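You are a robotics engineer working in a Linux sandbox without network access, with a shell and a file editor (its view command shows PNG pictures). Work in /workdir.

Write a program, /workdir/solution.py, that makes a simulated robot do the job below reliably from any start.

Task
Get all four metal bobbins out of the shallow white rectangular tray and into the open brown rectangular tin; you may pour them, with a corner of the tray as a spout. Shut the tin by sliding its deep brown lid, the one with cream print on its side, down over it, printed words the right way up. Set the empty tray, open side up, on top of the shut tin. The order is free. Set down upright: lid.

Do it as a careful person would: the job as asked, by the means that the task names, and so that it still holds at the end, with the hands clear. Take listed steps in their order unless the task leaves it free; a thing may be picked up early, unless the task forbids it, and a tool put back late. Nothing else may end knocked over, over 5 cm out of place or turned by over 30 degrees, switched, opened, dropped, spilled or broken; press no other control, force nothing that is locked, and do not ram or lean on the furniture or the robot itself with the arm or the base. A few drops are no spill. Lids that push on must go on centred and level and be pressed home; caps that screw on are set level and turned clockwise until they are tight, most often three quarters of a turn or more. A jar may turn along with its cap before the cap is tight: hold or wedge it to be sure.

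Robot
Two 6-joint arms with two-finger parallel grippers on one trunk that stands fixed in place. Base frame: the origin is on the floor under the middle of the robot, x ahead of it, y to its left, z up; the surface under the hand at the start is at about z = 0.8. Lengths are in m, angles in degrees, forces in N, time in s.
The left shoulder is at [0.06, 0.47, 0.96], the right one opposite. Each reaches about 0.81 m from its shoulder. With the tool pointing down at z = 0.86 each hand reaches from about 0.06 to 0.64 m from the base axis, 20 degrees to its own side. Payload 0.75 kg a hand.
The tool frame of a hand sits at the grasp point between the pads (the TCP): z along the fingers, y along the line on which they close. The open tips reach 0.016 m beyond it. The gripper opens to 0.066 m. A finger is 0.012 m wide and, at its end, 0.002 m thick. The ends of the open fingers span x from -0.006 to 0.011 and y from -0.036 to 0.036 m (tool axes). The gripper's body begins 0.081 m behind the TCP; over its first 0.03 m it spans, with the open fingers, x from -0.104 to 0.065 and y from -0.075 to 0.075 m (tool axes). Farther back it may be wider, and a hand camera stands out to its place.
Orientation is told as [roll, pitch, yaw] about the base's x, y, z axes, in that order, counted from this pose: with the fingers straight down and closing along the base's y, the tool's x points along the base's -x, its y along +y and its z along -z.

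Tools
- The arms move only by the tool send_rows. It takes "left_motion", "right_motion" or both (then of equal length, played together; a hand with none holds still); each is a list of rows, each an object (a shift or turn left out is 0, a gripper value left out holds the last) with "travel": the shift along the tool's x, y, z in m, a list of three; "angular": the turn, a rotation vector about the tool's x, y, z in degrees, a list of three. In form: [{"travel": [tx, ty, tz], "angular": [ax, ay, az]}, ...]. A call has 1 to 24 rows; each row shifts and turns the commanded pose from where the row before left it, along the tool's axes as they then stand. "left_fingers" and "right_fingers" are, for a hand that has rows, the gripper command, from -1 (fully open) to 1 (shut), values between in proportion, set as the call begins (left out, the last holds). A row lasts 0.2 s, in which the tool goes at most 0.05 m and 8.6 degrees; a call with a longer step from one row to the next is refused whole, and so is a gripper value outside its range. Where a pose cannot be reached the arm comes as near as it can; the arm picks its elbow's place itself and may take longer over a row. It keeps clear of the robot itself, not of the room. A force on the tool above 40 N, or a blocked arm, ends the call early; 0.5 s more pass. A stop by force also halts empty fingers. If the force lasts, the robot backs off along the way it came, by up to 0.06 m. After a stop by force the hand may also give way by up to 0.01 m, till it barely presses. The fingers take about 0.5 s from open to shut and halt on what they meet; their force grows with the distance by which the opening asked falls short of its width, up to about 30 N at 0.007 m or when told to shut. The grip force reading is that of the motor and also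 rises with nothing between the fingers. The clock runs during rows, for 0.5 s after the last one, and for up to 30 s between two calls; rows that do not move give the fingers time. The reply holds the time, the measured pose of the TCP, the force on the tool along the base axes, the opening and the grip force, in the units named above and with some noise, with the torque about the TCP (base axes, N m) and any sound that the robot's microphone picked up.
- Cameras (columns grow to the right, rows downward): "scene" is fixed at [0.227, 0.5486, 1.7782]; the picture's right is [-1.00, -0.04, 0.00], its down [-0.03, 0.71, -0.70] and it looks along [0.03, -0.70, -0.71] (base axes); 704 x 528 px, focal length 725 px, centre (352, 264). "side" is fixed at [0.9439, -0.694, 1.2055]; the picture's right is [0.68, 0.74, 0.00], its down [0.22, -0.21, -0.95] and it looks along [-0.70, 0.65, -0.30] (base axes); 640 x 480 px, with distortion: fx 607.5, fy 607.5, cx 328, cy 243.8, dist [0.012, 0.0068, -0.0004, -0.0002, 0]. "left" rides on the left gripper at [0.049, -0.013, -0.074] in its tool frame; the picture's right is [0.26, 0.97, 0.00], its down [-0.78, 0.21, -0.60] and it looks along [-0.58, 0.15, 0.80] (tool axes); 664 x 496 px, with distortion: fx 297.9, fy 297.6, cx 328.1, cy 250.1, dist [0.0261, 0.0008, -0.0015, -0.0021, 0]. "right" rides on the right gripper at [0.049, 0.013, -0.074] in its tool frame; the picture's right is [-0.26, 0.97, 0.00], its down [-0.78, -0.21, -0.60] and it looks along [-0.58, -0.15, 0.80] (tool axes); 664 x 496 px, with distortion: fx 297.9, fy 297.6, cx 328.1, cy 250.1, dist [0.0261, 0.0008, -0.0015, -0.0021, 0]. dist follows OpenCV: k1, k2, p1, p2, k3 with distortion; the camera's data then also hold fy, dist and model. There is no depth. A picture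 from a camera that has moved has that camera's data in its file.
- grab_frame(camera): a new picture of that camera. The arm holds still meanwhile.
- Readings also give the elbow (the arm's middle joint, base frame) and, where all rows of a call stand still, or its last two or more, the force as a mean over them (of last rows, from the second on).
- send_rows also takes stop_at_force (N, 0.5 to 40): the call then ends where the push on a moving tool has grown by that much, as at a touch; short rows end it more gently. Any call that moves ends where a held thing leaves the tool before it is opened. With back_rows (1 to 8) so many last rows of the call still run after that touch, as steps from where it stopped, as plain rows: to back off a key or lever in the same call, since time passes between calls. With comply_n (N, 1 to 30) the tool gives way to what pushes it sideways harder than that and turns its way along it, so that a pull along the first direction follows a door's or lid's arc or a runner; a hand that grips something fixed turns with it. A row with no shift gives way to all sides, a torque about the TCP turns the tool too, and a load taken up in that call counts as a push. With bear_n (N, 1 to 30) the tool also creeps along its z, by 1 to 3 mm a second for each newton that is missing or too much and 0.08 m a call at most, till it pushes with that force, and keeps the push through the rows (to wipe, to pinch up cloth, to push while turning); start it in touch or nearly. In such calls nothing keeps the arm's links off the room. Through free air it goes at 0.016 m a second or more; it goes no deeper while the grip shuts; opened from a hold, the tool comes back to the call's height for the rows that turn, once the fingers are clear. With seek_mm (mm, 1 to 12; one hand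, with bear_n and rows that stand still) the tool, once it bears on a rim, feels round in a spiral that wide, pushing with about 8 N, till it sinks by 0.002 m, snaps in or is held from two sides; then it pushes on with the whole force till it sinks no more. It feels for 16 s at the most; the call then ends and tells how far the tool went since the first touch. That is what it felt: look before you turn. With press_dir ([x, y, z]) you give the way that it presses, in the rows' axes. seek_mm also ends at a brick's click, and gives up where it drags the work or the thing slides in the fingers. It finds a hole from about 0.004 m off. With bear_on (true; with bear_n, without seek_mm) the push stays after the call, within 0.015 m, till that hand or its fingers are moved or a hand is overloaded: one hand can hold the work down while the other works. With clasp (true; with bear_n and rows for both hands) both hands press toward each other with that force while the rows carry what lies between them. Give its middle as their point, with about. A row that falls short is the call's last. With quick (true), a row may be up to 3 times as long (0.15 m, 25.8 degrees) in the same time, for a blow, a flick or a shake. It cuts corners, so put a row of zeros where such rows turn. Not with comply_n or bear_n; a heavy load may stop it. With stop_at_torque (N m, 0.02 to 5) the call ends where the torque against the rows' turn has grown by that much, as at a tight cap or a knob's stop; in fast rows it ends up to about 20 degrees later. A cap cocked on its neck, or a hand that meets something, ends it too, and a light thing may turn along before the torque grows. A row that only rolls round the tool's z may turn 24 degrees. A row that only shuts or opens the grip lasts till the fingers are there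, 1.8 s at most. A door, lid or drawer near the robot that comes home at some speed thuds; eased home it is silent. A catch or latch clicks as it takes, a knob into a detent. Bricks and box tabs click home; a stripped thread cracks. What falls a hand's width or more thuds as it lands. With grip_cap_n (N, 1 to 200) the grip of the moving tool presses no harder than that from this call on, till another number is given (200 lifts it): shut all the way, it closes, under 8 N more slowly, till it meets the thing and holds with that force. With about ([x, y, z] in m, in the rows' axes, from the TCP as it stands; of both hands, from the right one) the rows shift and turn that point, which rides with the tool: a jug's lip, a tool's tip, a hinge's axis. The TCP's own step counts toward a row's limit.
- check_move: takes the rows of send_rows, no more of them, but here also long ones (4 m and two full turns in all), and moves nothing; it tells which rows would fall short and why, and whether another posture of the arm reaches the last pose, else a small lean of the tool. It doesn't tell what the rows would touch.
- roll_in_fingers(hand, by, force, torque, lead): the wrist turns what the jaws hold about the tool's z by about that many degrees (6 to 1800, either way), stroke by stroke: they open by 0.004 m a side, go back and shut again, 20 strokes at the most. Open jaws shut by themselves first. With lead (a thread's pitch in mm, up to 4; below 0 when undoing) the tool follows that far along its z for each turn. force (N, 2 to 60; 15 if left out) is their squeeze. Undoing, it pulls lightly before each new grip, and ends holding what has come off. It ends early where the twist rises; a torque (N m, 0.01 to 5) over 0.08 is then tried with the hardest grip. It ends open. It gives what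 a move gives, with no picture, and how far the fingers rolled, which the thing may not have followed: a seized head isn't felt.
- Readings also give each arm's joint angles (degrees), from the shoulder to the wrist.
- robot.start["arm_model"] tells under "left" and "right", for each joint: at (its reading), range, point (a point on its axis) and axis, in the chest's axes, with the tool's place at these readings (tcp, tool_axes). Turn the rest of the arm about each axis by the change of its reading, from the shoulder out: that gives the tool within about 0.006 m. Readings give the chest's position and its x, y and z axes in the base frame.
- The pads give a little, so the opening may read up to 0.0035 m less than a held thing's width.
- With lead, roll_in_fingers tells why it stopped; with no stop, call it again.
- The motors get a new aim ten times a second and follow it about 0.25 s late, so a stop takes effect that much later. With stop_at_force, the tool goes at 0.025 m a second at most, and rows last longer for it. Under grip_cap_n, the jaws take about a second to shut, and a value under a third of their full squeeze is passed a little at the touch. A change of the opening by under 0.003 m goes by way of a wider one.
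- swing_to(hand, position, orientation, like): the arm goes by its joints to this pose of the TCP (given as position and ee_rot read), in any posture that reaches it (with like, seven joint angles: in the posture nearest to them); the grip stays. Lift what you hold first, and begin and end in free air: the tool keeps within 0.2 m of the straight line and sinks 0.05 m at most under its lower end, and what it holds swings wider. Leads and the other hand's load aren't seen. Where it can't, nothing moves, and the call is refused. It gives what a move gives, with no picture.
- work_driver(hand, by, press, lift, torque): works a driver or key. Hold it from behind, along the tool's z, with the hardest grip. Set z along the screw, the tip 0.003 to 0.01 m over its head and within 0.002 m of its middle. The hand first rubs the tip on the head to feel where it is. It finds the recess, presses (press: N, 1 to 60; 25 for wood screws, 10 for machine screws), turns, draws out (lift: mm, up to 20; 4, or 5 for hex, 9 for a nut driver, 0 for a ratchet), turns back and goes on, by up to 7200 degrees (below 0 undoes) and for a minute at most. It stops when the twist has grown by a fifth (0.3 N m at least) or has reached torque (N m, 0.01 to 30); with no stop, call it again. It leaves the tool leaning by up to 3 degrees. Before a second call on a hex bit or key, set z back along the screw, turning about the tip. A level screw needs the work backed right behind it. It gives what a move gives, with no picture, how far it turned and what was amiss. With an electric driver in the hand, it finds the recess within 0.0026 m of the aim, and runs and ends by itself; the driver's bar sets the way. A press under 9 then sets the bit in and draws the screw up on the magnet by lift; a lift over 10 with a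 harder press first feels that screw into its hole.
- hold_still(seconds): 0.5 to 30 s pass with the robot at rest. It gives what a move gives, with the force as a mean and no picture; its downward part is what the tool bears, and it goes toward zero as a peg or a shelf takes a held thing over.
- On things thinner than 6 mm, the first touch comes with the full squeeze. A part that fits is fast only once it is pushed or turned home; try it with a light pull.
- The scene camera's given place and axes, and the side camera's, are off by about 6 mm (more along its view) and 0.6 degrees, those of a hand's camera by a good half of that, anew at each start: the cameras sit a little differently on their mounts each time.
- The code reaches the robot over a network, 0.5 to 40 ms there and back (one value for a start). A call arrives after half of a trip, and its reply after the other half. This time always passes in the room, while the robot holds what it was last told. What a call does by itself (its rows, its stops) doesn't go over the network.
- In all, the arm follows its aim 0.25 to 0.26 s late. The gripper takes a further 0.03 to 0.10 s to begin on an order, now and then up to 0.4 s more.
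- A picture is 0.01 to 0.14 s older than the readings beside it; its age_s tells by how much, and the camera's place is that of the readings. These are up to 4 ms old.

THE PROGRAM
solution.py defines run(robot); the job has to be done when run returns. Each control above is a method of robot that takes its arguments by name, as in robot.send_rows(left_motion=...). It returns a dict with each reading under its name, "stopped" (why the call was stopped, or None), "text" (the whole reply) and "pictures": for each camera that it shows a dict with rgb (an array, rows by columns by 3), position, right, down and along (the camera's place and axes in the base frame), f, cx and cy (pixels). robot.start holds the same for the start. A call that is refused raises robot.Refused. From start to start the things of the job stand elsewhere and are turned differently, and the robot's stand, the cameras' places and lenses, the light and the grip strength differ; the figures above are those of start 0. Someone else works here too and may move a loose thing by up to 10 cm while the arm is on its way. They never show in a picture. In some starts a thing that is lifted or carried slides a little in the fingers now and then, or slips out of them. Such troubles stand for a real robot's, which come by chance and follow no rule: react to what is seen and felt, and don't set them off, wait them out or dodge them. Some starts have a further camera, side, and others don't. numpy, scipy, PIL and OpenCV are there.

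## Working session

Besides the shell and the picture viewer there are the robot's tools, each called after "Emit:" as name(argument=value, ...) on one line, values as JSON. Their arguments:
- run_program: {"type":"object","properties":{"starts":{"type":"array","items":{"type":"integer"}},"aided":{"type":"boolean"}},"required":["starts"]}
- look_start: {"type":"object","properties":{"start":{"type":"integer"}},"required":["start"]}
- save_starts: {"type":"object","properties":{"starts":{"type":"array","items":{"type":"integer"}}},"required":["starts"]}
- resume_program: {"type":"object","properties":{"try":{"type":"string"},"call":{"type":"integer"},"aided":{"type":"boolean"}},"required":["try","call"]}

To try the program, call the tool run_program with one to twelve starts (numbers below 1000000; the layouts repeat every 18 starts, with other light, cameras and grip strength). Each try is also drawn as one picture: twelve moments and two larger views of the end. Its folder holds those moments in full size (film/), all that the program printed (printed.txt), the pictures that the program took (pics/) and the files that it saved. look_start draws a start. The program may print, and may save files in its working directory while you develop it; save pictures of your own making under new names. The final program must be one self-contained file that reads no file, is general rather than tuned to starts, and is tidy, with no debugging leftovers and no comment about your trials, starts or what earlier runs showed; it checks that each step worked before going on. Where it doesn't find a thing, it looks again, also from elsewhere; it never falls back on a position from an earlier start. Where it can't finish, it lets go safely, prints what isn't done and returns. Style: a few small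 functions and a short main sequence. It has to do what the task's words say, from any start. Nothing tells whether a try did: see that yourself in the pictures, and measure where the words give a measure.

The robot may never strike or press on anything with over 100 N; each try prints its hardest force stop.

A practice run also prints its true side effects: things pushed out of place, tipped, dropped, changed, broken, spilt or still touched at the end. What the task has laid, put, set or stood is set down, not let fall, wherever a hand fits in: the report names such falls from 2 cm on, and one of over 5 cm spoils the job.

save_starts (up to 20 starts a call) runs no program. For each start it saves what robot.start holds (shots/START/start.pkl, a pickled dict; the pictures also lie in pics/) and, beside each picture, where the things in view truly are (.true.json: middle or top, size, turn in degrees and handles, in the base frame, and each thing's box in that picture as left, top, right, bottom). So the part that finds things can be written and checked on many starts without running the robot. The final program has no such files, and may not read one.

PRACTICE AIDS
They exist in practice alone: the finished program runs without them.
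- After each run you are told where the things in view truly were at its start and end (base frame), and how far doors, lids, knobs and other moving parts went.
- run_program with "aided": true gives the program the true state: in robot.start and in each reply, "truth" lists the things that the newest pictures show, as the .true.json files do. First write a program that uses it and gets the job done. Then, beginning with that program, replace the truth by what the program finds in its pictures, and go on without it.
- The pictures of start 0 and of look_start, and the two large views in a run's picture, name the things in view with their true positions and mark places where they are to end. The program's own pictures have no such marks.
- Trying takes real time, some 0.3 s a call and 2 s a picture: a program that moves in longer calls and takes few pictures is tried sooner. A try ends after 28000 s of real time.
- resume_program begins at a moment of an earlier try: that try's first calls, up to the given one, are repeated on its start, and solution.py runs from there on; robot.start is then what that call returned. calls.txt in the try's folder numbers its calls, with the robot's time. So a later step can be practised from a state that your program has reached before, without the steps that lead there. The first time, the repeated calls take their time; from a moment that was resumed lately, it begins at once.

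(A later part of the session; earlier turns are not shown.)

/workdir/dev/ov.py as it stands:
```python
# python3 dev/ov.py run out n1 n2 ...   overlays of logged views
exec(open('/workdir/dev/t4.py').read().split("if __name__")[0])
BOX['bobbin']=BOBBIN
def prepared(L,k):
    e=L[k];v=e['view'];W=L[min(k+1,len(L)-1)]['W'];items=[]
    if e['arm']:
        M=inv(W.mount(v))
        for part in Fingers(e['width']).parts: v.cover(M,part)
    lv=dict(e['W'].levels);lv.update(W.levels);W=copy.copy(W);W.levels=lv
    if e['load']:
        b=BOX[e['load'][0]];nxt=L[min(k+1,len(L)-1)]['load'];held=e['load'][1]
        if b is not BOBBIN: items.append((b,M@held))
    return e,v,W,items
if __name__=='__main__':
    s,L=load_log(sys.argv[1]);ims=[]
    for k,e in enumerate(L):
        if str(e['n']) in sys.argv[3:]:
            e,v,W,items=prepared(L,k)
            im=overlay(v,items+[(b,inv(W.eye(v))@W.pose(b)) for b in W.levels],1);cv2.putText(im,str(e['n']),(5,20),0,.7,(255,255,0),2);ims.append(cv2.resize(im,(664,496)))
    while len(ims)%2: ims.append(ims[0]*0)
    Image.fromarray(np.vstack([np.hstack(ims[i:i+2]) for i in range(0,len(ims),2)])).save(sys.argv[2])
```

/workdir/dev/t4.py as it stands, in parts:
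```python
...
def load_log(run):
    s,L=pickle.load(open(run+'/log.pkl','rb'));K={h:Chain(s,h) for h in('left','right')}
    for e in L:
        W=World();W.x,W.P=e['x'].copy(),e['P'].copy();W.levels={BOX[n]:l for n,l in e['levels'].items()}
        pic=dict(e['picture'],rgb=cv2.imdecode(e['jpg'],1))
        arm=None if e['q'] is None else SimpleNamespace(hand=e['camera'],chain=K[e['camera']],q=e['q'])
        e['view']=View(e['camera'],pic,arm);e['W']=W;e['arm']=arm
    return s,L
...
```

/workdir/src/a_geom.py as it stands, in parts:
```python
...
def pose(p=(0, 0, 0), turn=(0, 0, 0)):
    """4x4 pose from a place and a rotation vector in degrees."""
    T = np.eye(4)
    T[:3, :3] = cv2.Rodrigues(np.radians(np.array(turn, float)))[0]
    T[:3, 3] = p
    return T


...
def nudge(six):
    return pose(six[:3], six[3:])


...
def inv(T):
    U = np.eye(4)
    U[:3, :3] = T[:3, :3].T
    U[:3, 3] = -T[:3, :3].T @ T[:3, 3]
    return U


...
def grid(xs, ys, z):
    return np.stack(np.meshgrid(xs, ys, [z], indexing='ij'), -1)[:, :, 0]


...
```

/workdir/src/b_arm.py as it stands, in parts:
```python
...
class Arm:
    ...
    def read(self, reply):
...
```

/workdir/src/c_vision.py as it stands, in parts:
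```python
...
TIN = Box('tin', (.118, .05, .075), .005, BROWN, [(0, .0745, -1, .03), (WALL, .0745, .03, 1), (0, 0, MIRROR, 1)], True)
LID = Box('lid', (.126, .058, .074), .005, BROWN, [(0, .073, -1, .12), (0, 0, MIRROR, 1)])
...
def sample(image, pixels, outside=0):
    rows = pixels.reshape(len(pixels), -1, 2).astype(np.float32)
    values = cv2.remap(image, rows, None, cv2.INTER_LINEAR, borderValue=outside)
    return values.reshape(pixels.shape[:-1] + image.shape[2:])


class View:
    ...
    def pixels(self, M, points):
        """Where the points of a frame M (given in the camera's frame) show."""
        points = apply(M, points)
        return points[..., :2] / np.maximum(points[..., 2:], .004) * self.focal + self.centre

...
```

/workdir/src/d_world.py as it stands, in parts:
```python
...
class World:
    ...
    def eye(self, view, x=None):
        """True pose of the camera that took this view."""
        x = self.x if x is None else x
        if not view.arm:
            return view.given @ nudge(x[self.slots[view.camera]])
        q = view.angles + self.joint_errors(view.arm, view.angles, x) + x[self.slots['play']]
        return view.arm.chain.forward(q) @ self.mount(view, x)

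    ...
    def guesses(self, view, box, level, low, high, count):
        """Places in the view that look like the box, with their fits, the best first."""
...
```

Emit:
run_program(starts=[4,3,8], aided=true)

```text
start 4: the program ran to its end; ended at 194 s after 128 calls; force stops 0; side effects: none; picture: runs/008_start4/film.png
truly, at the start (base frame, m): full bobbin middle [0.363, 0.117, 0.809], turned -90.0 degrees; accessory tin middle [0.432, -0.048, 0.837], turned -150.0 degrees; empty bobbin middle [0.363, 0.067, 0.809], turned -90.0 degrees; empty bobbin middle [0.397, 0.067, 0.809], turned -90.0 degrees; full bobbin middle [0.397, 0.117, 0.809], turned -90.0 degrees; accessory tin lid middle [0.414, -0.22, 0.837], turned 129.0 degrees; bobbin tray middle [0.38, 0.092, 0.806], turned -90.0 degrees; leather panel middle [0.57, -0.25, 0.801], turned -87.0 degrees; leather wax tin middle [0.56, -0.4, 0.811], turned -90.0 degrees; leather tab middle [0.56, 0.097, 0.801], turned -83.0 degrees; leather strap middle [0.575, 0.157, 0.801], turned -95.0 degrees; leather strap middle [0.58, 0.217, 0.801], turned -86.0 degrees
truly, at the end (base frame, m): full bobbin middle [0.373, 0.151, 0.809], turned -62.0 degrees; accessory tin middle [0.432, -0.048, 0.837], turned -150.0 degrees; empty bobbin middle [0.418, -0.053, 0.809], turned 169.0 degrees; empty bobbin middle [0.436, -0.038, 0.809], turned -106.0 degrees; full bobbin middle [0.417, 0.14, 0.809], turned -174.0 degrees; accessory tin lid middle [0.414, -0.22, 0.837], turned 129.0 degrees; bobbin tray middle [0.392, 0.11, 0.806], turned -93.0 degrees; leather wax tin middle [0.56, -0.4, 0.811], turned -90.0 degrees; sponge middle [0.57, -0.53, 0.816]; leather panel middle [0.57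, -0.25, 0.801], turned -87.0 degrees; leather strap middle [0.58, 0.217, 0.801], turned -86.0 degrees
-> 0.0118 force 0.0
      g87 z 0.830 err [-0.1 -0.4 -2.3] [-0.4  0.3  0. ] F -3.4 w 0.0118 
      g88 z 0.842 err [ -1.3  -2.4 -12. ] [-0.9  0.7  0. ] F -6.2 w 0.0118 
      g89 z 0.859 err [ 0.7 -1.1  0.2] [-0.4  0.  -0.1] F -8.5 w 0.0118 
   spot 93 right tray True share 0.99 at 0.389 0.105 85.8 moved 9.9 true err [-1.  -4.2] -1.2
   bobbins 93 [-0.  -4.2] [-0.  -5.2] [-1.  -4.7]
   spot 95 right tray True share 1.00 at 0.390 0.105 86.0 moved 0.8 true err [-0.2 -4.2] -1.0
   bobbins 95 [-0.5 -4.7]
   grip 96 right 0.033 -> 0.033 force 0.0
      g98 z 0.888 err [-1.3 -1.   0. ] [-0.  -0.1  0.1] F 3.6 w 0.033 
      g99 z 0.871 err [ 1.  -0.5 -0.9] [-0.2  0.1  0.2] F 0.1 w 0.033 
      g100 z 0.856 err [1.6 0.5 2.4] [ 0.4 -0.1 -0.3] F 0.8 w 0.033 
      g101 z 0.843 err [-0.2  1.5  1.2] [ 0.2 -0.2 -0. ] F 0.8 w 0.033 
      g102 z 0.832 err [-1.1  1.5  1.2] [ 0.2 -0.2  0.1] F 2.5 w 0.033 
      g103 z 0.822 err [1.9 2.5 3.1] [ 0.6 -0.3  0.2] F 4.0 w 0.033 
   grip 104 right 0 -> 0.0191 force 32.0
      g105 z 0.832 err [ 0.3 -1.4 -3.2] [-0.5  0.2 -0.2] F -4.2 w 0.0191 
      g106 z 0.844 err [-0.4 -0.8 -7.7] [-0.6  0.6 -0.2] F -4.2 w 0.0191 
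      g107 z 0.861 err [1.8 0.4 5. ] [ 0.1 -0.2 -0. ] F -1.1 w 0.0191 
   spot 110 right tin True share 1.00 at 0.432 -0.053 29.6 moved 0.2 true err [-0.1 -4.6] -0.4
      g112 z 0.915 err [1.2 1.2 2.8] [ 0.2 -0.2  0.1] F 5.5 w 0.0191 
      g113 z 0.899 err [ 0.2  0.  -0.5] [-0.1  0.1  0. ] F 4.5 w 0.0191 
      g114 z 0.886 err [-0.  -0.4 -0.4] [-0.1  0.1 -0. ] F 5.3 w 0.0191 
      g115 z 0.874 err [0.2 0.5 1.1] [ 0.2 -0.  -0.1] F 6.0 w 0.0191 
      g116 z 0.864 err [-0.8 -0.2 -0.5] [ 0.2 -0.  -0. ] F 6.0 w 0.0191 
   grip 117 right 0.033 -> 0.0334 force 0.1
      g118 z 0.865 err [-1.2 -1.7 -6.3] [-0.7  0.5  0. ] F -2.6 w 0.0334 
      g119 z 0.877 err [-1.7 -2.8 -7.3] [-1.1  0.9 -0.1] F -8.8 w 0.0334 
      g120 z 0.894 err [-1.3 -2.7  0.1] [-0.5  0.4 -0.1] F -7.2 w 0.0334 
   spot 124 right tray True share 0.98 at 0.390 0.106 85.9 moved 0.6 true err [-1.7 -4.4] -1.1
   bobbins 124 [-0.2 -5.4] [-0.7 -5.9]
no arm reaches a bobbin
   spot 127 right tray True share 1.00 at 0.390 0.106 85.9 moved 0.4 true err [-1.5 -4.1] -1.1
   bobbins 127 [-0.5 -4.6] [-0.5 -5.6]
no arm reaches a bobbin
not done: fill_tin
right [ 0.17  0.43  0.14 -1.86  0.48 -0.04 -0.35 -0.01] [ 0.2   2.26  0.45 -0.16 -0.05 -0.28]
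left [-0.11  0.11 -0.16  1.7  -0.37  1.81  0.03  0.  ] [ 1.49 -1.11 -5.79  0.12 -0.02 -0.16]
real 316 cpu 36 calls 128

start 3: the program ran to its end; ended at 482 s after 333 calls; force stops 0; side effects: none; picture: runs/008_start3/film.png
truly, at the start (base frame, m): full bobbin middle [0.363, 0.26, 0.809], turned -90.0 degrees; accessory tin middle [0.441, 0.055, 0.837], turned 59.0 degrees; empty bobbin middle [0.363, 0.21, 0.809], turned -90.0 degrees; empty bobbin middle [0.397, 0.21, 0.809], turned -90.0 degrees; full bobbin middle [0.397, 0.26, 0.809], turned -90.0 degrees; accessory tin lid middle [0.382, -0.185, 0.837], turned -98.0 degrees; bobbin tray middle [0.38, 0.235, 0.806], turned -90.0 degrees; leather tab middle [0.56, 0.24, 0.801], turned -83.0 degrees; leather strap middle [0.575, 0.3, 0.801], turned -95.0 degrees; leather strap middle [0.58, 0.36, 0.801], turned -86.0 degrees; heavy thread spool middle [0.67, 0.2, 0.822], turned -90.0 degrees
truly, at the end (base frame, m): accessory tin middle [0.454, 0.063, 0.837], turned 59.0 degrees; accessory tin lid middle [0.455, 0.063, 0.842], turned -121.0 degrees; bobbin tray middle [0.373, 0.241, 0.806], turned -90.0 degrees; leather wax tin middle [0.56, -0.45, 0.811], turned -90.0 degrees; leather strap middle [0.58, 0.36, 0.801], turned -86.0 degrees; leather strap middle [0.575, 0.3, 0.801], turned -95.0 degrees; leather panel middle [0.57, -0.3, 0.801], turned -87.0 degrees; sponge middle [0.57, -0.58, 0.816]; leather tab middle [0.56, 0.24, 0.801], turned -83.0 degrees
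False share 0.37 at 0.459 0.065 -121.3 moved 0.0 true err [  85.5 -176.1] -31.3
   spot 291 left tray False share 0.37 at 0.459 0.065 -121.3 moved 0.0 true err [  85.5 -176.1] -31.3
   spot 293 left tray False share 0.31 at 0.459 0.065 -121.3 moved 0.0 true err [  85.5 -176.1] -31.3
   spot 295 left tray False share 0.42 at 0.459 0.065 -121.3 moved 0.0 true err [  85.5 -176.1] -31.3
the tray is not to be found
   spot 297 left tray False share 0.14 at 0.459 0.065 -121.3 moved 0.0 true err [  85.5 -176.1] -31.3
   spot 297 left lid True share 1.00 at 0.460 0.065 59.4 moved 0.1 true err [4.7 2.5] 0.4
   spot 299 left tray False share 0.19 at 0.459 0.065 -121.3 moved 0.0 true err [  85.5 -176.1] -31.3
   spot 301 left tray False share 0.20 at 0.459 0.065 -121.3 moved 0.0 true err [  85.5 -176.1] -31.3
   spot 306 left tray False share 0.44 at 0.459 0.065 -121.3 moved 0.0 true err [  85.5 -176.1] -31.3
   spot 308 left tray False share 0.42 at 0.459 0.065 -121.3 moved 0.0 true err [  85.5 -176.1] -31.3
   spot 310 left tray False share 0.11 at 0.459 0.065 -121.3 moved 0.0 true err [  85.5 -176.1] -31.3
   spot 312 left tray False share 0.42 at 0.459 0.065 -121.3 moved 0.0 true err [  85.5 -176.1] -31.3
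   spot 314 left tray False share 0.27 at 0.459 0.065 -121.3 moved 0.0 true err [  85.5 -176.1] -31.3
   spot 316 left tray False share 0.11 at 0.459 0.065 -121.3 moved 0.0 true err [  85.5 -176.1] -31.3
   spot 318 left tray False share 0.26 at 0.459 0.065 -121.3 moved 0.0 true err [  85.5 -176.1] -31.3
   spot 320 left tray False share 0.36 at 0.459 0.065 -121.3 moved 0.0 true err [  85.5 -176.1] -31.3
   spot 322 left tray False share 0.00 at 0.459 0.065 -121.3 moved 0.0 true err [  85.5 -176.1] -31.3
   spot 324 left tray False share 0.00 at 0.459 0.065 -121.3 moved 0.0 true err [  85.5 -176.1] -31.3
   spot 326 left tray False share 0.23 at 0.459 0.065 -121.3 moved 0.0 true err [  85.5 -176.1] -31.3
   spot 328 left tray False share 0.22 at 0.459 0.065 -121.3 moved 0.0 true err [  85.5 -176.1] -31.3
   spot 330 left tray False share 0.31 at 0.459 0.065 -121.3 moved 0.0 true err [  85.5 -176.1] -31.3
   spot 332 left tray False share 0.41 at 0.459 0.065 -121.3 moved 0.0 true err [  85.5 -176.1] -31.3
the tray is not to be found
not done: stack_tray
right [-0.04  0.59 -0.58 -0.   -0.78 -1.05 -0.35 -0.26] [ 0.73  1.96 -3.23 -0.32  0.24  0.13]
left [ 0.57  0.15 -0.24 -1.47 -1.38  0.92  0.4  -0.32] [ 2.69  0.93  0.71 -0.21 -0.09 -0.17]
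real 835 cpu 85 calls 333

start 8: the program ran to its end; ended at 47 s after 21 calls; force stops 0; side effects: none; picture: runs/008_start8/film.png
truly, at the start (base frame, m): full bobbin middle [0.363, 0.186, 0.809], turned -90.0 degrees; accessory tin middle [0.399, 0.031, 0.837], turned 89.0 degrees; empty bobbin middle [0.363, 0.136, 0.809], turned -90.0 degrees; empty bobbin middle [0.397, 0.136, 0.809], turned -90.0 degrees; full bobbin middle [0.397, 0.186, 0.809], turned -90.0 degrees; accessory tin lid middle [0.404, -0.162, 0.837], turned 115.0 degrees; bobbin tray middle [0.38, 0.161, 0.806], turned -90.0 degrees; leather tab middle [0.56, 0.166, 0.801], turned -83.0 degrees
truly, at the end (base frame, m): full bobbin middle [0.363, 0.186, 0.809], turned -90.0 degrees; accessory tin middle [0.399, 0.031, 0.837], turned 89.0 degrees; empty bobbin middle [0.363, 0.136, 0.809], turned -90.0 degrees; empty bobbin middle [0.397, 0.136, 0.809], turned -90.0 degrees; full bobbin middle [0.397, 0.186, 0.809], turned -90.0 degrees; accessory tin lid middle [0.404, -0.162, 0.837], turned 115.0 degrees; bobbin tray middle [0.38, 0.161, 0.806], turned -90.0 degrees; leather wax tin middle [0.56, -0.5, 0.811], turned -90.0 degrees; leather panel middle [0.57, -0.35, 0.801], turned -87.0 degrees; leather strap middle [0.58, 0.286, 0.801], turned -86.0 degrees; leather strap middle [0.575, 0.226, 0.801], turned -95.0 degrees; sponge middle [0.57, -0.63, 0.816]
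   spot 3 right tin True share 1.00 at 0.401 -0.161 -67.9 moved 432.4 true err [   2.2 -192.2] 23.1
   spot 8 left tray True share 1.00 at 0.377 0.165 -87.0 moved 411.5 true err [-3.1  4. ] 3.0
   spot 10 left lid False share 0.00 at 0.000 0.000 0.0 moved 0.0 true err [-404.  162.] 65.0
   spot 12 left lid False share 0.00 at 0.000 0.000 0.0 moved 0.0 true err [-404.  162.] 65.0
   spot 14 left lid False share 0.00 at 0.000 0.000 0.0 moved 0.0 true err [-404.  162.] 65.0
   spot 16 left lid False share 0.00 at 0.000 0.000 0.0 moved 0.0 true err [-404.  162.] 65.0
   spot 18 left lid False share 0.00 at 0.000 0.000 0.0 moved 0.0 true err [-404.  162.] 65.0
   spot 20 left lid True share 0.81 at 0.395 0.035 -87.5 moved 396.6 true err [ -9.  197.3] -22.5
no arm reaches both the bobbins and the tin
no arm reaches both the bobbins and the tin
no arm reaches both the bobbins and the tin
no arm reaches both the bobbins and the tin
not done: fill_tin
right [-0.02  0.8   0.78  0.36 -0.1  -0.    0.03 -0.  ] [ 0.29  0.42  1.5   0.03 -0.01 -0.04]
left [-0.   -0.14 -0.13  0.11 -0.74  0.05 -0.21  0.01] [ 0.56 -0.2   1.12  0.02 -0.02 -0.  ]
real 88 cpu 21 calls 21
```

```bash
cd /workdir; cut -c1-190 runs/008_start3/printed.txt | awk 'NR<=22 || (NR>135 && NR<240)'
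```

```text
   spot 3 left tin True share 1.00 at 0.439 0.061 58.7 moved 443.1 true err [-2.2  6.3] -0.3
   spot 5 left tray True share 1.00 at 0.378 0.243 -89.7 moved 449.5 true err [-1.7  7.8] 0.3
   spot 8 right lid False share 0.00 at 0.000 0.000 0.0 moved 0.0 true err [-382.  185.] -82.0
   spot 10 right lid True share 1.00 at 0.380 -0.189 81.9 moved 424.5 true err [-1.9 -4. ] -0.1
   spot 14 left tin True share 1.00 at 0.444 0.063 58.7 moved 1.9 true err [2.7 8.1] -0.3
   spot 14 left lid True share 1.00 at 0.381 -0.185 82.0 moved 4.3 true err [-0.6  0.1] -0.0
   spot 16 left tin True share 0.96 at 0.444 0.056 59.1 moved 0.5 true err [2.6 1. ] 0.1
   spot 16 left tray True share 0.99 at 0.381 0.239 -89.8 moved 0.7 true err [1.2 4.1] 0.2
   spot 19 left tray True share 1.00 at 0.381 0.239 -89.8 moved 0.3 true err [1.5 3.9] 0.2
   spot 19 left tin True share 1.00 at 0.444 0.057 58.9 moved 0.2 true err [3.4 2.5] -0.1
   spot 19 left lid True share 0.89 at 0.385 -0.182 82.1 moved 3.0 true err [2.8 2.7] 0.1
   spot 21 left tray True share 0.97 at 0.384 0.239 -89.8 moved 0.3 true err [4.  4.2] 0.2
   spot 24 left tray True share 1.00 at 0.384 0.239 -89.9 moved 0.2 true err [3.9 4.1] 0.1
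   bobbins 24 [3.9 4.1] [3.9 4.1] [4.4 4.1] [3.9 3.6]
   spot 26 left tray True share 1.00 at 0.384 0.239 -89.9 moved 0.4 true err [4.2 4.4] 0.1
   bobbins 26 [4.4 4.6]
   grip 27 left 0.033 -> 0.0326 force 0.1
      g29 z 0.893 err [-0.4 -1.   4.5] [-0.4 -0.6  0. ] F 5.9 w 0.0326 
      g30 z 0.875 err [-0.7  0.6 -0.3] [ 0.1  0.3 -0. ] F 5.6 w 0.0326 
      g31 z 0.859 err [ 0.9 -0.2  0.4] [ 0.  0. -0.] F 7.0 w 0.0326 
      g32 z 0.845 err [0.1 0.6 0.6] [-0.1 -0.2  0. ] F 6.5 w 0.0326 
      g33 z 0.833 err [ 0.2  0.4 -0.7] [-0.1 -0.1  0. ] F 6.4 w 0.0326 
      g179 z 0.881 err [-0.8  0.4  0.1] [-0.   0.1  0.3] F -10.2 w 0.0571 rel [-228.4  -68.4   19. ] dyaw 24.0 tilt 0 0 base [0.441, 0.055, 0.837] est-true [ 5.4 -4.6 -0.1]
      g180 z 0.898 err [-1.4  0.3 -0.4] [0.3 0.1 0.2] F -10.8 w 0.0571 rel [-228.9  -67.5   35. ] dyaw 24.0 tilt 0 0 base [0.441, 0.055, 0.837] est-true [ 5.8 -4.9  0.4]
   load 183 lid change [0. 0. 0. 0. 0. 0.] rel [ -41.8 -103.3  128. ] dyaw 0.0 tilt 1 0 base [0.441, 0.055, 0.837] est-true [ 3.  -5.1  0.6]
   spot 183 right tin True share 1.00 at 0.447 0.057 59.0 moved 0.4 true err [5.6 2. ] 0.0
   spot 183 right tray True share 0.98 at 0.381 0.242 -89.8 moved 0.3 true err [4.7 2.7] 0.2
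      g185 z 0.968 err [-0.4  0.8  1.7] [ 0.5 -0.1  0.1] F -0.1 w 0.0571 rel [-11.2  28.3 110. ] dyaw 0.0 tilt 23 0 base [0.441, 0.055, 0.837] est-true [ 0.5 -4.   0.6]
      g186 z 0.954 err [0.8 0.5 7.3] [ 0.5 -0.7  0.2] F 3.3 w 0.0571 rel [-10.5  25.2 101. ] dyaw 0.0 tilt 24 0 base [0.441, 0.055, 0.837] est-true [ 0.5 -3.5  1. ]
      g187 z 0.943 err [-0.2 -1.  -1.5] [-0.2  0.2 -0.2] F 1.1 w 0.0571 rel [-9.4 23.5 82. ] dyaw 0.0 tilt 23 0 base [0.441, 0.055, 0.837] est-true [ 0.8 -3.8  0.4]
      g188 z 0.938 err [-1.3 -1.9 -3.4] [-0.6  0.4 -0.2] F -0.2 w 0.0571 rel [-8.4 21.8 75. ] dyaw 0.0 tilt 23 0 base [0.441, 0.055, 0.837] est-true [ 1.1 -3.   0.5]
      g189 z 0.937 err [-1.3  1.8 -1.1] [ 0.  -0.1  0.5] F -0.3 w 0.0571 rel [-5.4 23.7 76. ] dyaw 1.0 tilt 23 0 base [0.444, 0.059, 0.837] est-true [ 1.2 -4.1  0.8]
      g190 z 0.936 err [-0.4 -2.3 -1.3] [-0.   0.1 -0. ] F -1.4 w 0.0571 rel [-5.  20.6 75. ] dyaw 2.0 tilt 23 0 base [0.445, 0.06, 0.837] est-true [ 0.5 -4.2  0.6]
      g191 z 0.934 err [ 1.  -0.4  0.1] [ 0. -0. -0.] F -2.5 w 0.0571 rel [-2.8 20.8 73. ] dyaw 2.0 tilt 22 0 base [0.447, 0.063, 0.837] est-true [ 0.8 -4.1  1.7]
      g192 z 0.932 err [-0.4  0.1 -0.4] [-0.2  0.2  0.2] F -2.7 w 0.0571 rel [-2.  21.4 70. ] dyaw 2.0 tilt 22 0 base [0.448, 0.065, 0.837] est-true [ 0.3 -3.4  1.7]
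      g193 z 0.930 err [-0.3  0.3 -0.1] [-0.2  0.1  0.2] F -3.1 w 0.0571 rel [ 0.8 20.8 68. ] dyaw 2.0 tilt 22 0 base [0.448, 0.065, 0.837] est-true [ 0.2 -4.1  2. ]
      g194 z 0.932 err [-1.7  0.8 -5.3] [-0.4  0.1  0.2] F 1.2 w 0.0571 rel [-0.6 17.5 64. ] dyaw 2.0 tilt 21 0 base [0.448, 0.065, 0.837] est-true [ 0.6 -3.4  2. ]
      g195 z 0.933 err [-1.1 -0.8 -3.9] [-0.4  0.2  0. ] F -5.4 w 0.0571 rel [ 0.6 12.2 65. ] dyaw 1.0 tilt 18 2 base [0.449, 0.063, 0.838] est-true [ 0.7 -4.2  1.9]
      g196 z 0.932 err [ 0.4 -0.6 -1.2] [-0.   0.   0.3] F -3.2 w 0.0571 rel [ 0.7  8.6 67. ] dyaw 0.0 tilt 14 1 base [0.451, 0.063, 0.838] est-true [ 1.3 -4.8  1.5]
      g197 z 0.931 err [ 0.2 -0.4  2.9] [0.1 0.1 0.1] F -5.6 w 0.0571 rel [ 0.9  6.3 71. ] dyaw 0.0 tilt 10 0 base [0.452, 0.062, 0.837] est-true [ 1.9 -4.9  1.4]
      g198 z 0.930 err [0.6 1.1 5. ] [ 0.5 -0.3  0.2] F 3.0 w 0.0571 rel [ 0.2  3.6 71. ] dyaw 0.0 tilt 6 0 base [0.454, 0.063, 0.837] est-true [ 1.5 -4.8  1.7]
      g199 z 0.926 err [-0.5 -0.   0.3] [-0.1 -0.2  0.3] F 0.1 w 0.0571 rel [-1.   1.7 62. ] dyaw 0.0 tilt 3 0 base [0.454, 0.063, 0.837] est-true [ 1.7 -4.8  1.8]
      g200 z 0.918 err [ 0.5  0.4 -0.2] [0.1 0.1 0.2] F 2.4 w 0.0571 rel [ 0.5 -0.9 54. ] dyaw 0.0 tilt 0 0 base [0.454, 0.063, 0.837] est-true [ 1.4 -5.4  1.8]
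      g201 z 0.908 err [ 0.1 -0.6  0.9] [ 0.1  0.3 -0.3] F 5.1 w 0.0571 rel [-0.9 -0.5 45. ] dyaw 0.0 tilt 1 0 base [0.454, 0.062, 0.837] est-true [ 1.4 -4.6  1.9]
      g202 z 0.896 err [ 0.6 -0.3 -0.5] [-0.   0.1  0.1] F 4.0 w 0.0571 rel [ 0.  0. 32.] dyaw 0.0 tilt 0 0 base [0.454, 0.062, 0.837] est-true [ 1.8 -5.3  1.5]
      g203 z 0.884 err [ 0.1  0.4 -1.1] [-0.2 -0.1  0.1] F 4.9 w 0.0571 rel [-0.5  0.9 19. ] dyaw 0.0 tilt 0 0 base [0.454, 0.062, 0.837] est-true [ 2.2 -4.4  1.9]
      g204 z 0.874 err [-0.4  0.5  1.3] [-0.1  0.   0.2] F 5.0 w 0.0571 rel [-0.5  0.9 12. ] dyaw 0.0 tilt 0 0 base [0.454, 0.062, 0.837] est-true [ 1.7 -4.4  1.3]
      g205 z 0.867 err [0.7 0.3 1.5] [ 0.3 -0.2  0.3] F 8.5 w 0.0572 rel [0. 0. 5.] dyaw 0.0 tilt 0 0 base [0.454, 0.062, 0.837] est-true [ 1.7 -4.9  1.5]
      g206 z 0.864 err [1.1 1.8 4.8] [ 0.5 -0.4 -0.1] F 12.4 w 0.0571 rel [ 0.5 -0.9  5. ] dyaw 0.0 tilt 0 0 base [0.454, 0.063, 0.837] est-true [ 1.6 -4.4  1.3]
      g207 z 0.869 err [ 0.1  0.1 -1. ] [ 0. -0. -0.] F 9.6 w 0.0571 rel [ 0.5 -0.9  5. ] dyaw 0.0 tilt 0 0 base [0.454, 0.063, 0.837] est-true [ 1.7 -4.3  1.3]
      g209 z 0.874 err [ -2.1  -2.2 -13.8] [-0.9  0.8 -0.1] F -4.9 w 0.0661 
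      g210 z 0.884 err [-1.3 -0.3 -1. ] [-0.1  0.2  0. ] F -4.1 w 0.0661 
      g211 z 0.899 err [ 0.5 -0.2 -0.6] [-0.2 -0.1  0.2] F -1.9 w 0.0661 
   spot 215 right lid True share 0.98 at 0.459 0.062 58.7 moved 3.0 true err [ 3.7 -1.3] -0.3
   spot 219 left lid False share 0.78 at 0.459 0.062 58.7 moved 0.0 true err [ 3.7 -1.3] -0.3
   spot 221 left lid True share 0.86 at 0.458 0.064 59.1 moved 2.3 true err [2.8 0.8] 0.1
   spot 221 left tray True share 0.98 at 0.380 0.242 -89.8 moved 0.7 true err [3.6 2.9] 0.2
   spot 223 left tray True share 0.93 at 0.380 0.242 -89.8 moved 0.1 true err [3.5 2.9] 0.2
   spot 223 left lid True share 1.00 at 0.458 0.065 59.0 moved 0.2 true err [3.3 1.9] -0.0
   grip 224 left 0.022 -> 0.0222 force 0.1
      g226 z 0.891 err [ 0.7 -0.4  4.6] [-0.5 -0.6 -0.1] F 6.4 w 0.0222 
      g227 z 0.873 err [-0.5 -1.1 -0.8] [-0.1  0.   0.3] F 6.8 w 0.0222 
      g228 z 0.857 err [0.3 1.1 0.2] [-0.   0.1  0.3] F 6.7 w 0.0222 
      g229 z 0.843 err [0.6 1.3 0.3] [ 0.1 -0.2 -0.2] F 5.7 w 0.0222 
      g230 z 0.831 err [-1.1  0.4 -0.4] [ 0.3  0.  -0.3] F 6.2 w 0.0222 
      g231 z 0.821 err [ 0.7 -0.6  0. ] [-0.3 -0.   0.3] F 7.4 w 0.0222 
   grip 232 left 0 -> 0.0021 force 24.0
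      g233 z 0.827 err [-2.2  2.6 -3.5] [0.6 0.5 0.1] F -10.0 w 0.0021 rel [-110.7 -163.3  -33. ] dyaw 32.0 tilt 0 0 base [0.455, 0.063, 0.842] est-true [ 6.1  2.3 -0.6]
      g234 z 0.839 err [-1.   1.5  0.1] [0.2 0.1 0.1] F -9.7 w 0.0047 rel [-109.8 -162.8  -27. ] dyaw 32.0 tilt 14 0 base [0.455, 0.063, 0.842] est-true [7.2 2.3 9. ]
   !! stopped 235 stopped in row 3 (left hand): the held thing left the tool; the commanded pose is now the measured one :: time: 329.5 | left_position: [0.3404, 0.2416, 0.8543] | left_ee_ro
the left arm was stopped: stopped in row 3 (left hand): the held thing left the tool; the commanded pose is now the measured one
      g236 z 0.861 err [-2.   1.4 -6.6] [0.4 0.5 0. ] F -7.0 w 0.0003 rel [-110.3 -162.   -36. ] dyaw 31.0 tilt 0 0 base [0.455, 0.063, 0.842] est-true [ 6.8  1.2 33.5]
      g237 z 0.873 err [-2.8  2.1 -3.4] [ 0.4  0.6 -0. ] F -10.2 w 0.0003 rel [-110.3 -162.   -36. ] dyaw 31.0 tilt 0 0 base [0.455, 0.063, 0.842] est-true [ 6.1  1.8 48.7]
      g238 z 0.890 err [ 0.  -0.5  1.2] [ 0.1  0.1 -0.1] F -10.4 w 0.0003 rel [-110.3 -162.   -36. ] dyaw 31.0 tilt 0 0 base [0.455, 0.063, 0.842] est-true [ 8.8 -0.7 70.3]
   load 241 tray change [0. 0. 0. 0. 0. 0.] rel [-110.3 -162.   -36. ] dyaw 31.0 tilt 0 0 base [0.455, 0.063, 0.842] est-true [ 140.2 -204.8  202.8]
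   spot 241 left lid True share 1.00 at 0.458 0.065 59.0 moved 0.2 true err [3.3 2.1] 0.0
      g243 z 0.934 err [-0.5  0.7 -1.1] [ 0.4  0.2 -0.1] F 5.5 w 0.0003 rel [-110.3 -162.   -36. ] dyaw 31.0 tilt 0 0 base [0.455, 0.063, 0.842] est-true [  84.9 -175.3  111.9]
      g244 z 0.921 err [-0.6 -0.3 -0.6] [-0.   0.1  0.2] F 6.2 w 0.0003 rel [-110.3 -162.   -36. ] dyaw 31.0 tilt 0 0 base [0.455, 0.063, 0.842] est-true [  84.7 -176.2   99.4]
      g245 z 0.911 err [-1.   0.3 -2.4] [-0.   0.1  0.2] F 5.7 w 0.0003 rel [-110.3 -162.   -36. ] dyaw 31.0 tilt 0 0 base [0.455, 0.063, 0.842] est-true [  84.3 -175.6   87.6]
      g246 z 0.904 err [-0.6 -0.6 -0.9] [ 0.   0.2 -0.1] F 5.3 w 0.0003 rel [-110.3 -162.   -36. ] dyaw 31.0 tilt 0 0 base [0.455, 0.063, 0.842] est-true [  84.8 -176.6   82.1]
      g247 z 0.899 err [ 0.2 -0.1 -0.9] [ 0.1  0.  -0.3] F 5.4 w 0.0003 rel [-110.3 -162.   -36. ] dyaw 31.0 tilt 0 0 base [0.455, 0.063, 0.842] est-true [  85.5 -176.1   77.1]
   grip 248 left 0.022 -> 0.0219 force 0.0
      g249 z 0.903 err [-1.1  1.9 -5.8] [0.5 0.3 0. ] F -2.4 w 0.0219 
      g250 z 0.915 err [-1.   1.  -6.5] [0.7 0.6 0.1] F -6.5 w 0.0219 
   spot 254 left tray False share 0.14 at 0.459 0.065 -121.3 moved 0.0 true err [  85.5 -176.1] -31.3
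   spot 256 left tray False share 0.26 at 0.459 0.065 -121.3 moved 0.0 true err [  85.5 -176.1] -31.3
   spot 258 left tray False share 0.16 at 0.459 0.065 -121.3 moved 0.0 true err [  85.5 -176.1] -31.3
the tray does not stand where it was put
   spot 260 left tray False share 0.15 at 0.459 0.065 -121.3 moved 0.0 true err [  85.5 -176.1] -31.3
   spot 260 left lid True share 1.00 at 0.460 0.066 59.7 moved 1.5 true err [4.7 2.6] 0.7
   spot 262 left tray False share 0.20 at 0.459 0.065 -121.3 moved 0.0 true err [  85.5 -176.1] -31.3
   spot 264 left tray False share 0.14 at 0.459 0.065 -121.3 moved 0.0 true err [  85.5 -176.1] -31.3
   spot 269 left tray False share 0.45 at 0.459 0.065 -121.3 moved 0.0 true err [  85.5 -176.1] -31.3
   spot 271 left tray False share 0.42 at 0.459 0.065 -121.3 moved 0.0 true err [  85.5 -176.1] -31.3
   spot 273 left tray False share 0.24 at 0.459 0.065 -121.3 moved 0.0 true err [  85.5 -176.1] -31.3
   spot 275 left tray False share 0.42 at 0.459 0.065 -121.3 moved 0.0 true err [  85.5 -176.1] -31.3
   spot 277 left tray False share 0.24 at 0.459 0.065 -121.3 moved 0.0 true err [  85.5 -176.1] -31.3
   spot 279 left tray False share 0.13 at 0.459 0.065 -121.3 moved 0.0 true err [  85.5 -176.1] -31.3
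   spot 281 left tray False share 0.24 at 0.459 0.065 -121.3 moved 0.0 true err [  85.5 -176.1] -31.3
   spot 283 left tray False share 0.33 at 0.459 0.065 -121.3 moved 0.0 true err [  85.5 -176.1] -31.3
   spot 285 left tray False share 0.00 at 0.459 0.065 -121.3 moved 0.0 true err [  85.5 -176.1] -31.3
   spot 287 left tray False share 0.00 at 0.459 0.065 -121.3 moved 0.0 true err [  85.5 -176.1] -31.3
   spot 289 left tray False share 0.37 at 0.459 0.065 -121.3 moved 0.0 true err [  85.5 -176.1] -31.3
   spot 291 left tray False share 0.37 at 0.459 0.065 -121.3 moved 0.0 true err [  85.5 -176.1] -31.3
   spot 293 left tray False share 0.31 at 0.459 0.065 -121.3 moved 0.0 true err [  85.5 -176.1] -31.3
   spot 295 left tray False share 0.42 at 0.459 0.065 -121.3 moved 0.0 true err [  85.5 -176.1] -31.3
the tray is not to be found
   spot 297 left tray False share 0.14 at 0.459 0.065 -121.3 moved 0.0 true err [  85.5 -176.1] -31.3
   spot 297 left lid True share 1.00 at 0.460 0.065 59.4 moved 0.1 true err [4.7 2.5] 0.4
   spot 299 left tray False share 0.19 at 0.459 0.065 -121.3 moved 0.0 true err [  85.5 -176.1] -31.3
   spot 301 left tray False share 0.20 at 0.459 0.065 -121.3 moved 0.0 true err [  85.5 -176.1] -31.3
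   spot 306 left tray False share 0.44 at 0.459 0.065 -121.3 moved 0.0 true err [  85.5 -176.1] -31.3
   spot 308 left tray False share 0.42 at 0.459 0.065 -121.3 moved 0.0 true err [  85.5 -176.1] -31.3
   spot 310 left tray False share 0.11 at 0.459 0.065 -121.3 moved 0.0 true err [  85.5 -176.1] -31.3
   spot 312 left tray False share 0.42 at 0.459 0.065 -121.3 moved 0.0 true err [  85.5 -176.1] -31.3
   spot 314 left tray False share 0.27 at 0.459 0.065 -121.3 moved 0.0 true err [  85.5 -176.1] -31.3
   spot 316 left tray False share 0.11 at 0.459 0.065 -121.3 moved 0.0 true err [  85.5 -176.1] -31.3
   spot 318 left tray False share 0.26 at 0.459 0.065 -121.3 moved 0.0 true err [  85.5 -176.1] -31.3
   spot 320 left tray False share 0.36 at 0.459 0.065 -121.3 moved 0.0 true err [  85.5 -176.1] -31.3
   spot 322 left tray False share 0.00 at 0.459 0.065 -121.3 moved 0.0 true err [  85.5 -176.1] -31.3
   spot 324 left tray False share 0.00 at 0.459 0.065 -121.3 moved 0.0 true err [  85.5 -176.1] -31.3
   spot 326 left tray False share 0.23 at 0.459 0.065 -121.3 moved 0.0 true err [  85.5 -176.1] -31.3
   spot 328 left tray False share 0.22 at 0.459 0.065 -121.3 moved 0.0 true err [  85.5 -176.1] -31.3
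   spot 330 left tray False share 0.31 at 0.459 0.065 -121.3 moved 0.0 true err [  85.5 -176.1] -31.3
   spot 332 left tray False share 0.41 at 0.459 0.065 -121.3 moved 0.0 true err [  85.5 -176.1] -31.3
the tray is not to be found
```

```bash
cd /workdir && cut -c1-190 runs/008_start4/printed.txt | head -85; python3 dev/ov.py runs/008_start8 pics/a.png 3 20
```

```text
   spot 3 right tin True share 1.00 at 0.432 -0.046 29.8 moved 434.7 true err [0.2 1.7] -0.2
   spot 8 left tray True share 1.00 at 0.380 0.095 87.3 moved 391.3 true err [-0.3  2.6] -2.7
   spot 11 right lid True share 0.82 at 0.416 -0.220 -51.4 moved 470.4 true err [ 1.6 -0.4] -0.4
   spot 14 right tin True share 1.00 at 0.434 -0.048 29.5 moved 0.4 true err [ 1.6 -0.1] -0.5
   spot 16 right tin True share 1.00 at 0.435 -0.051 29.7 moved 3.4 true err [ 3.5 -3. ] -0.3
   spot 16 right tray True share 0.99 at 0.383 0.092 89.0 moved 4.7 true err [ 3.4 -0.5] -1.0
   spot 19 right tray True share 0.99 at 0.380 0.090 89.6 moved 3.4 true err [ 0.2 -1.7] -0.4
   spot 19 right tin True share 0.99 at 0.432 -0.052 29.9 moved 0.8 true err [-0.5 -4. ] -0.1
   spot 21 right tray True share 1.00 at 0.380 0.089 89.5 moved 0.6 true err [ 0.4 -3. ] -0.5
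   spot 24 right tray True share 0.99 at 0.380 0.089 89.5 moved 0.8 true err [-0.3 -3.4] -0.5
   bobbins 24 [ 0.2 -3.9] [ 0.7 -3.4] [ 0.2 -3.9] [ 0.7 -3.9]
   spot 26 right tray True share 0.98 at 0.380 0.089 89.5 moved 0.4 true err [-0.  -3.2] -0.5
   bobbins 26 [ 0.2 -3.4]
   grip 27 right 0.033 -> 0.033 force 0.0
      g29 z 0.891 err [1.6 0.9 3.7] [ 0.1 -0.4  0.1] F 6.8 w 0.033 
      g30 z 0.874 err [ 1.  -0.9 -0.5] [0.1 0.1 0. ] F 6.3 w 0.033 
      g31 z 0.858 err [ 2.  -1.3  1.3] [-0.2 -0.1 -0.5] F 1.1 w 0.033 
      g32 z 0.844 err [1.9 1.  2.9] [ 0.4 -0.4 -0.3] F 3.7 w 0.033 
      g33 z 0.832 err [-0.4  0.4  0.3] [ 0.1 -0.2  0. ] F 3.1 w 0.033 
      g34 z 0.822 err [-0.9  0.1 -0.8] [-0.2 -0.   0.4] F 3.7 w 0.033 
   grip 35 right 0 -> 0.0198 force 32.1
      g36 z 0.827 err [-1.  -1.6 -4.1] [-0.5  0.4 -0.1] F -5.6 w 0.0198 
      g37 z 0.839 err [-0.9 -1.9 -7.3] [-0.8  0.7 -0.1] F -8.3 w 0.0198 
      g38 z 0.856 err [ 1.  -0.5  3.4] [-0.1 -0.1  0.2] F -6.6 w 0.0198 
   spot 41 right tin True share 0.80 at 0.432 -0.052 29.7 moved 0.8 true err [ 0.3 -4.4] -0.3
      g43 z 0.908 err [ 0.5 -0.9 -0.6] [ 0.2  0.2 -0.1] F 0.6 w 0.0192 
      g44 z 0.892 err [ 1.6 -0.9  5.1] [ 0.1 -0.4 -0. ] F 5.5 w 0.0192 
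      g45 z 0.878 err [ 0.1  0.3 -0.3] [ 0.1 -0.3  0.2] F 5.1 w 0.0192 
      g46 z 0.866 err [-1.1  0.5 -2.4] [-0.3  0.5 -0.1] F -0.7 w 0.0192 
      g47 z 0.856 err [ 0.3 -0.5  0.1] [-0.1  0.  -0. ] F 4.4 w 0.0192 
   grip 48 right 0.033 -> 0.0331 force 0.1
      g49 z 0.858 err [-0.1 -0.6 -1. ] [-0.3  0.3 -0. ] F -4.5 w 0.0331 
      g50 z 0.870 err [-0.3 -1.5 -6.1] [-0.5  0.5  0. ] F -5.9 w 0.0331 
      g51 z 0.887 err [ 0.5 -0.5 -1.4] [-0.3  0.3 -0.1] F -8.2 w 0.0331 
   spot 55 right tray True share 0.99 at 0.380 0.089 89.5 moved 0.4 true err [-1. -4.] -0.5
   bobbins 55 [-0.5 -4.5] [-0.  -4.5] [-0. -5.]
   bobbins 57 [ 0.5 -3.5]
   grip 58 right 0.033 -> 0.0331 force 0.0
      g60 z 0.882 err [0.9 2.  5.1] [ 0.5 -0.7 -0.1] F 2.2 w 0.0331 
      g61 z 0.867 err [-1.1  0.4  0.3] [0.4 0.  0. ] F 2.2 w 0.0331 
      g62 z 0.853 err [1.5 0.1 0.2] [-0.1 -0.2  0.1] F 1.6 w 0.0331 
      g63 z 0.841 err [ 0.9 -2.8 -0.9] [-0.4  0.  -0.5] F 3.2 w 0.0331 
      g64 z 0.830 err [ 0.8  0.6 -0.4] [-0.1 -0.  -0.2] F 3.3 w 0.0331 
      g65 z 0.822 err [1.  1.8 5.7] [ 0.4 -0.3  0. ] F 5.5 w 0.0331 
   grip 66 right 0 -> 0.0001 force 24.7
the fingers missed the bobbin
   grip 67 right 0.0121 -> 0.0116 force 0.0
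      g68 z 0.832 err [-1.3 -2.3 -6.3] [-0.8  0.5 -0.2] F -3.9 w 0.0116 
      g69 z 0.844 err [-2.  -1.8 -7.8] [-1.1  0.7  0.3] F -6.3 w 0.0116 
      g70 z 0.861 err [-0.5 -0.8  0.1] [-0.5  0.2  0.2] F -9.1 w 0.0116 
   spot 74 right tray True share 0.99 at 0.381 0.097 89.2 moved 8.5 true err [-2.1 -4.5] -0.8
   bobbins 74 [-0.1 -5. ] [-1.1 -5. ] [-0.6 -5. ]
   spot 76 right tray True share 0.98 at 0.382 0.098 89.3 moved 1.1 true err [-1.1 -4.1] -0.7
   bobbins 76 [-0.1 -4. ]
   grip 77 right 0.033 -> 0.0329 force 0.1
      g79 z 0.882 err [-0.2 -2.1 -4.5] [-0.8  0.3 -0. ] F 1.2 w 0.0329 
      g80 z 0.866 err [ 0.8 -0.3  0.4] [ 0.2  0.1 -0.4] F 1.8 w 0.0329 
      g81 z 0.853 err [0.9 0.2 0.4] [ 0.2 -0.2 -0.1] F 2.4 w 0.0329 
      g82 z 0.840 err [-0.5 -0.4 -0.5] [-0.3 -0.   0.4] F 1.3 w 0.0329 
      g83 z 0.830 err [ 0.2 -0.9 -1.3] [-0.2  0.1 -0.1] F 2.4 w 0.0329 
      g84 z 0.821 err [0.7 1.2 6.3] [ 0.3 -0.3  0.3] F 4.3 w 0.0326 
   grip 85 right 0 -> 0.0 force 25.5
the fingers missed the bobbin
   grip 86 right 0.012 -> 0.0118 force 0.0
      g87 z 0.830 err [-0.1 -0.4 -2.3] [-0.4  0.3  0. ] F -3.4 w 0.0118 
      g88 z 0.842 err [ -1.3  -2.4 -12. ] [-0.9  0.7  0. ] F -6.2 w 0.0118 
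      g89 z 0.859 err [ 0.7 -1.1  0.2] [-0.4  0.  -0.1] F -8.5 w 0.0118 
   spot 93 right tray True share 0.99 at 0.389 0.105 85.8 moved 9.9 true err [-1.  -4.2] -1.2
   bobbins 93 [-0.  -4.2] [-0.  -5.2] [-1.  -4.7]
   spot 95 right tray True share 1.00 at 0.390 0.105 86.0 moved 0.8 true err [-0.2 -4.2] -1.0
   bobbins 95 [-0.5 -4.7]
   grip 96 right 0.033 -> 0.033 force 0.0
      g98 z 0.888 err [-1.3 -1.   0. ] [-0.  -0.1  0.1] F 3.6 w 0.033 
      g99 z 0.871 err [ 1.  -0.5 -0.9] [-0.2  0.1  0.2] F 0.1 w 0.033 
      g100 z 0.856 err [1.6 0.5 2.4] [ 0.4 -0.1 -0.3] F 0.8 w 0.033 
      g101 z 0.843 err [-0.2  1.5  1.2] [ 0.2 -0.2 -0. ] F 0.8 w 0.033 
      g102 z 0.832 err [-1.1  1.5  1.2] [ 0.2 -0.2  0.1] F 2.5 w 0.033 
      g103 z 0.822 err [1.9 2.5 3.1] [ 0.6 -0.3  0.2] F 4.0 w 0.033 
   grip 104 right 0 -> 0.0191 force 32.0
      g105 z 0.832 err [ 0.3 -1.4 -3.2] [-0.5  0.2 -0.2] F -4.2 w 0.0191 
      g106 z 0.844 err [-0.4 -0.8 -7.7] [-0.6  0.6 -0.2] F -4.2 w 0.0191 
      g107 z 0.861 err [1.8 0.4 5. ] [ 0.1 -0.2 -0. ] F -1.1 w 0.0191 
   spot 110 right tin True share 1.00 at 0.432 -0.053 29.6 moved 0.2 true err [-0.1 -4.6] -0.4
      g112 z 0.915 err [1.2 1.2 2.8] [ 0.2 -0.2  0.1] F 5.5 w 0.0191 
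      g113 z 0.899 err [ 0.2  0.  -0.5] [-0.1  0.1  0. ] F 4.5 w 0.0191 
```

View /workdir/pics/a.png

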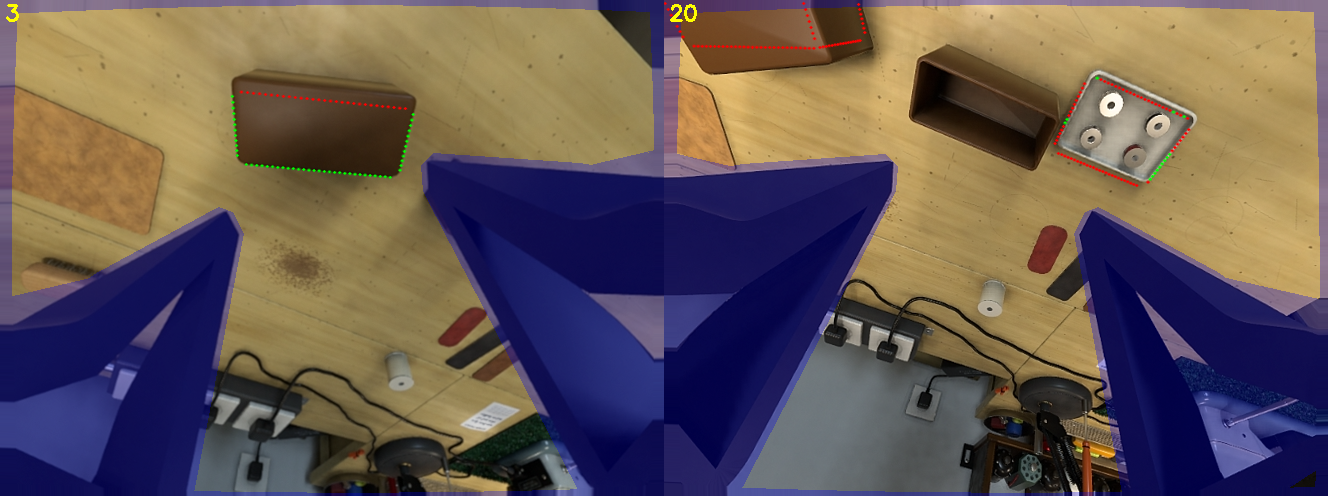

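```bash
cd /workdir && cat > dev/t10.py <<'EOF'
exec(open('/workdir/dev/ov.py').read().split("if __name__")[0])
rows={'tin':[],'lid':[]}
for run in sys.argv[1:]:
    s,L=load_log(run)
    for k,e in enumerate(L):
        if not e['arm'] or e['load']: continue
        e,v,W,_=prepared(L,k);eye=W.eye(v)
        tr={NAMES[t['name']]:t for t in e['things'] or [] if t['name'] in NAMES}
        for b in (TIN,LID):
            if b not in tr or (b is TIN and LID in tr and abs(tr[LID]['centre'][0]-tr[b]['centre'][0])+abs(tr[LID]['centre'][1]-tr[b]['centre'][1])<.02): continue
            W2=copy.copy(W);W2.x=W.x.copy();W2.P=W.P.copy();W2.levels={}
            g=W2.guesses(v,b,round(tr[b]['foot_top_z'][0],3),np.array(tr[b]['centre'][:2])-.02,np.array(tr[b]['centre'][:2])+.02,1)
            if not g or g[0][1].share<.8: continue
            p,f=g[0];M=inv(eye)@pose((*p[:2],tr[b]['foot_top_z'][0]),(0,0,p[2]))@nudge(f.step)
            px=v.pixels(M,grid(np.arange(-.07,.07,.001),np.arange(-.035,.035,.001),b.size[2]))
            if sample(v.blind,px,1)[20:-20,20:-20].mean()>.3: continue
            rows[b.name].append(sample(v.rgb,px)*(sample(v.blind,px,1)==0)[...,None])
pickle.dump(rows,open('pics/tops.pkl','wb'))
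print({k:len(v) for k,v in rows.items()})
def sheet(l):
    l=l[:54];l=l+[l[0]*0]*(-len(l)%18);return np.vstack([np.hstack(l[i:i+18]) for i in range(0,len(l),18)])
Image.fromarray((255*(np.clip(np.vstack([sheet(rows['tin']),sheet(rows['lid'])]),0,255)/255)**.7).astype(np.uint8)).save('pics/a.png')
EOF
sed -i "s/if e\['load'\]:\$/if e['load']:/" dev/ov.py; python3 dev/t10.py runs/006_start12 runs/007_start0 runs/008_start*
```

```text
Traceback (most recent call last):
  File "/workdir/dev/t10.py", line 1, in <module>
    exec(open('/workdir/dev/ov.py').read().split("if __name__")[0])
    ~~~~^^^^^^^^^^^^^^^^^^^^^^^^^^^^^^^^^^^^^^^^^^^^^^^^^^^^^^^^^^^
  File "<string>", line 2
    exec(open('/workdir/dev/t4.py').read().split("
                                                 ^
SyntaxError: unterminated string literal (detected at line 2)
```

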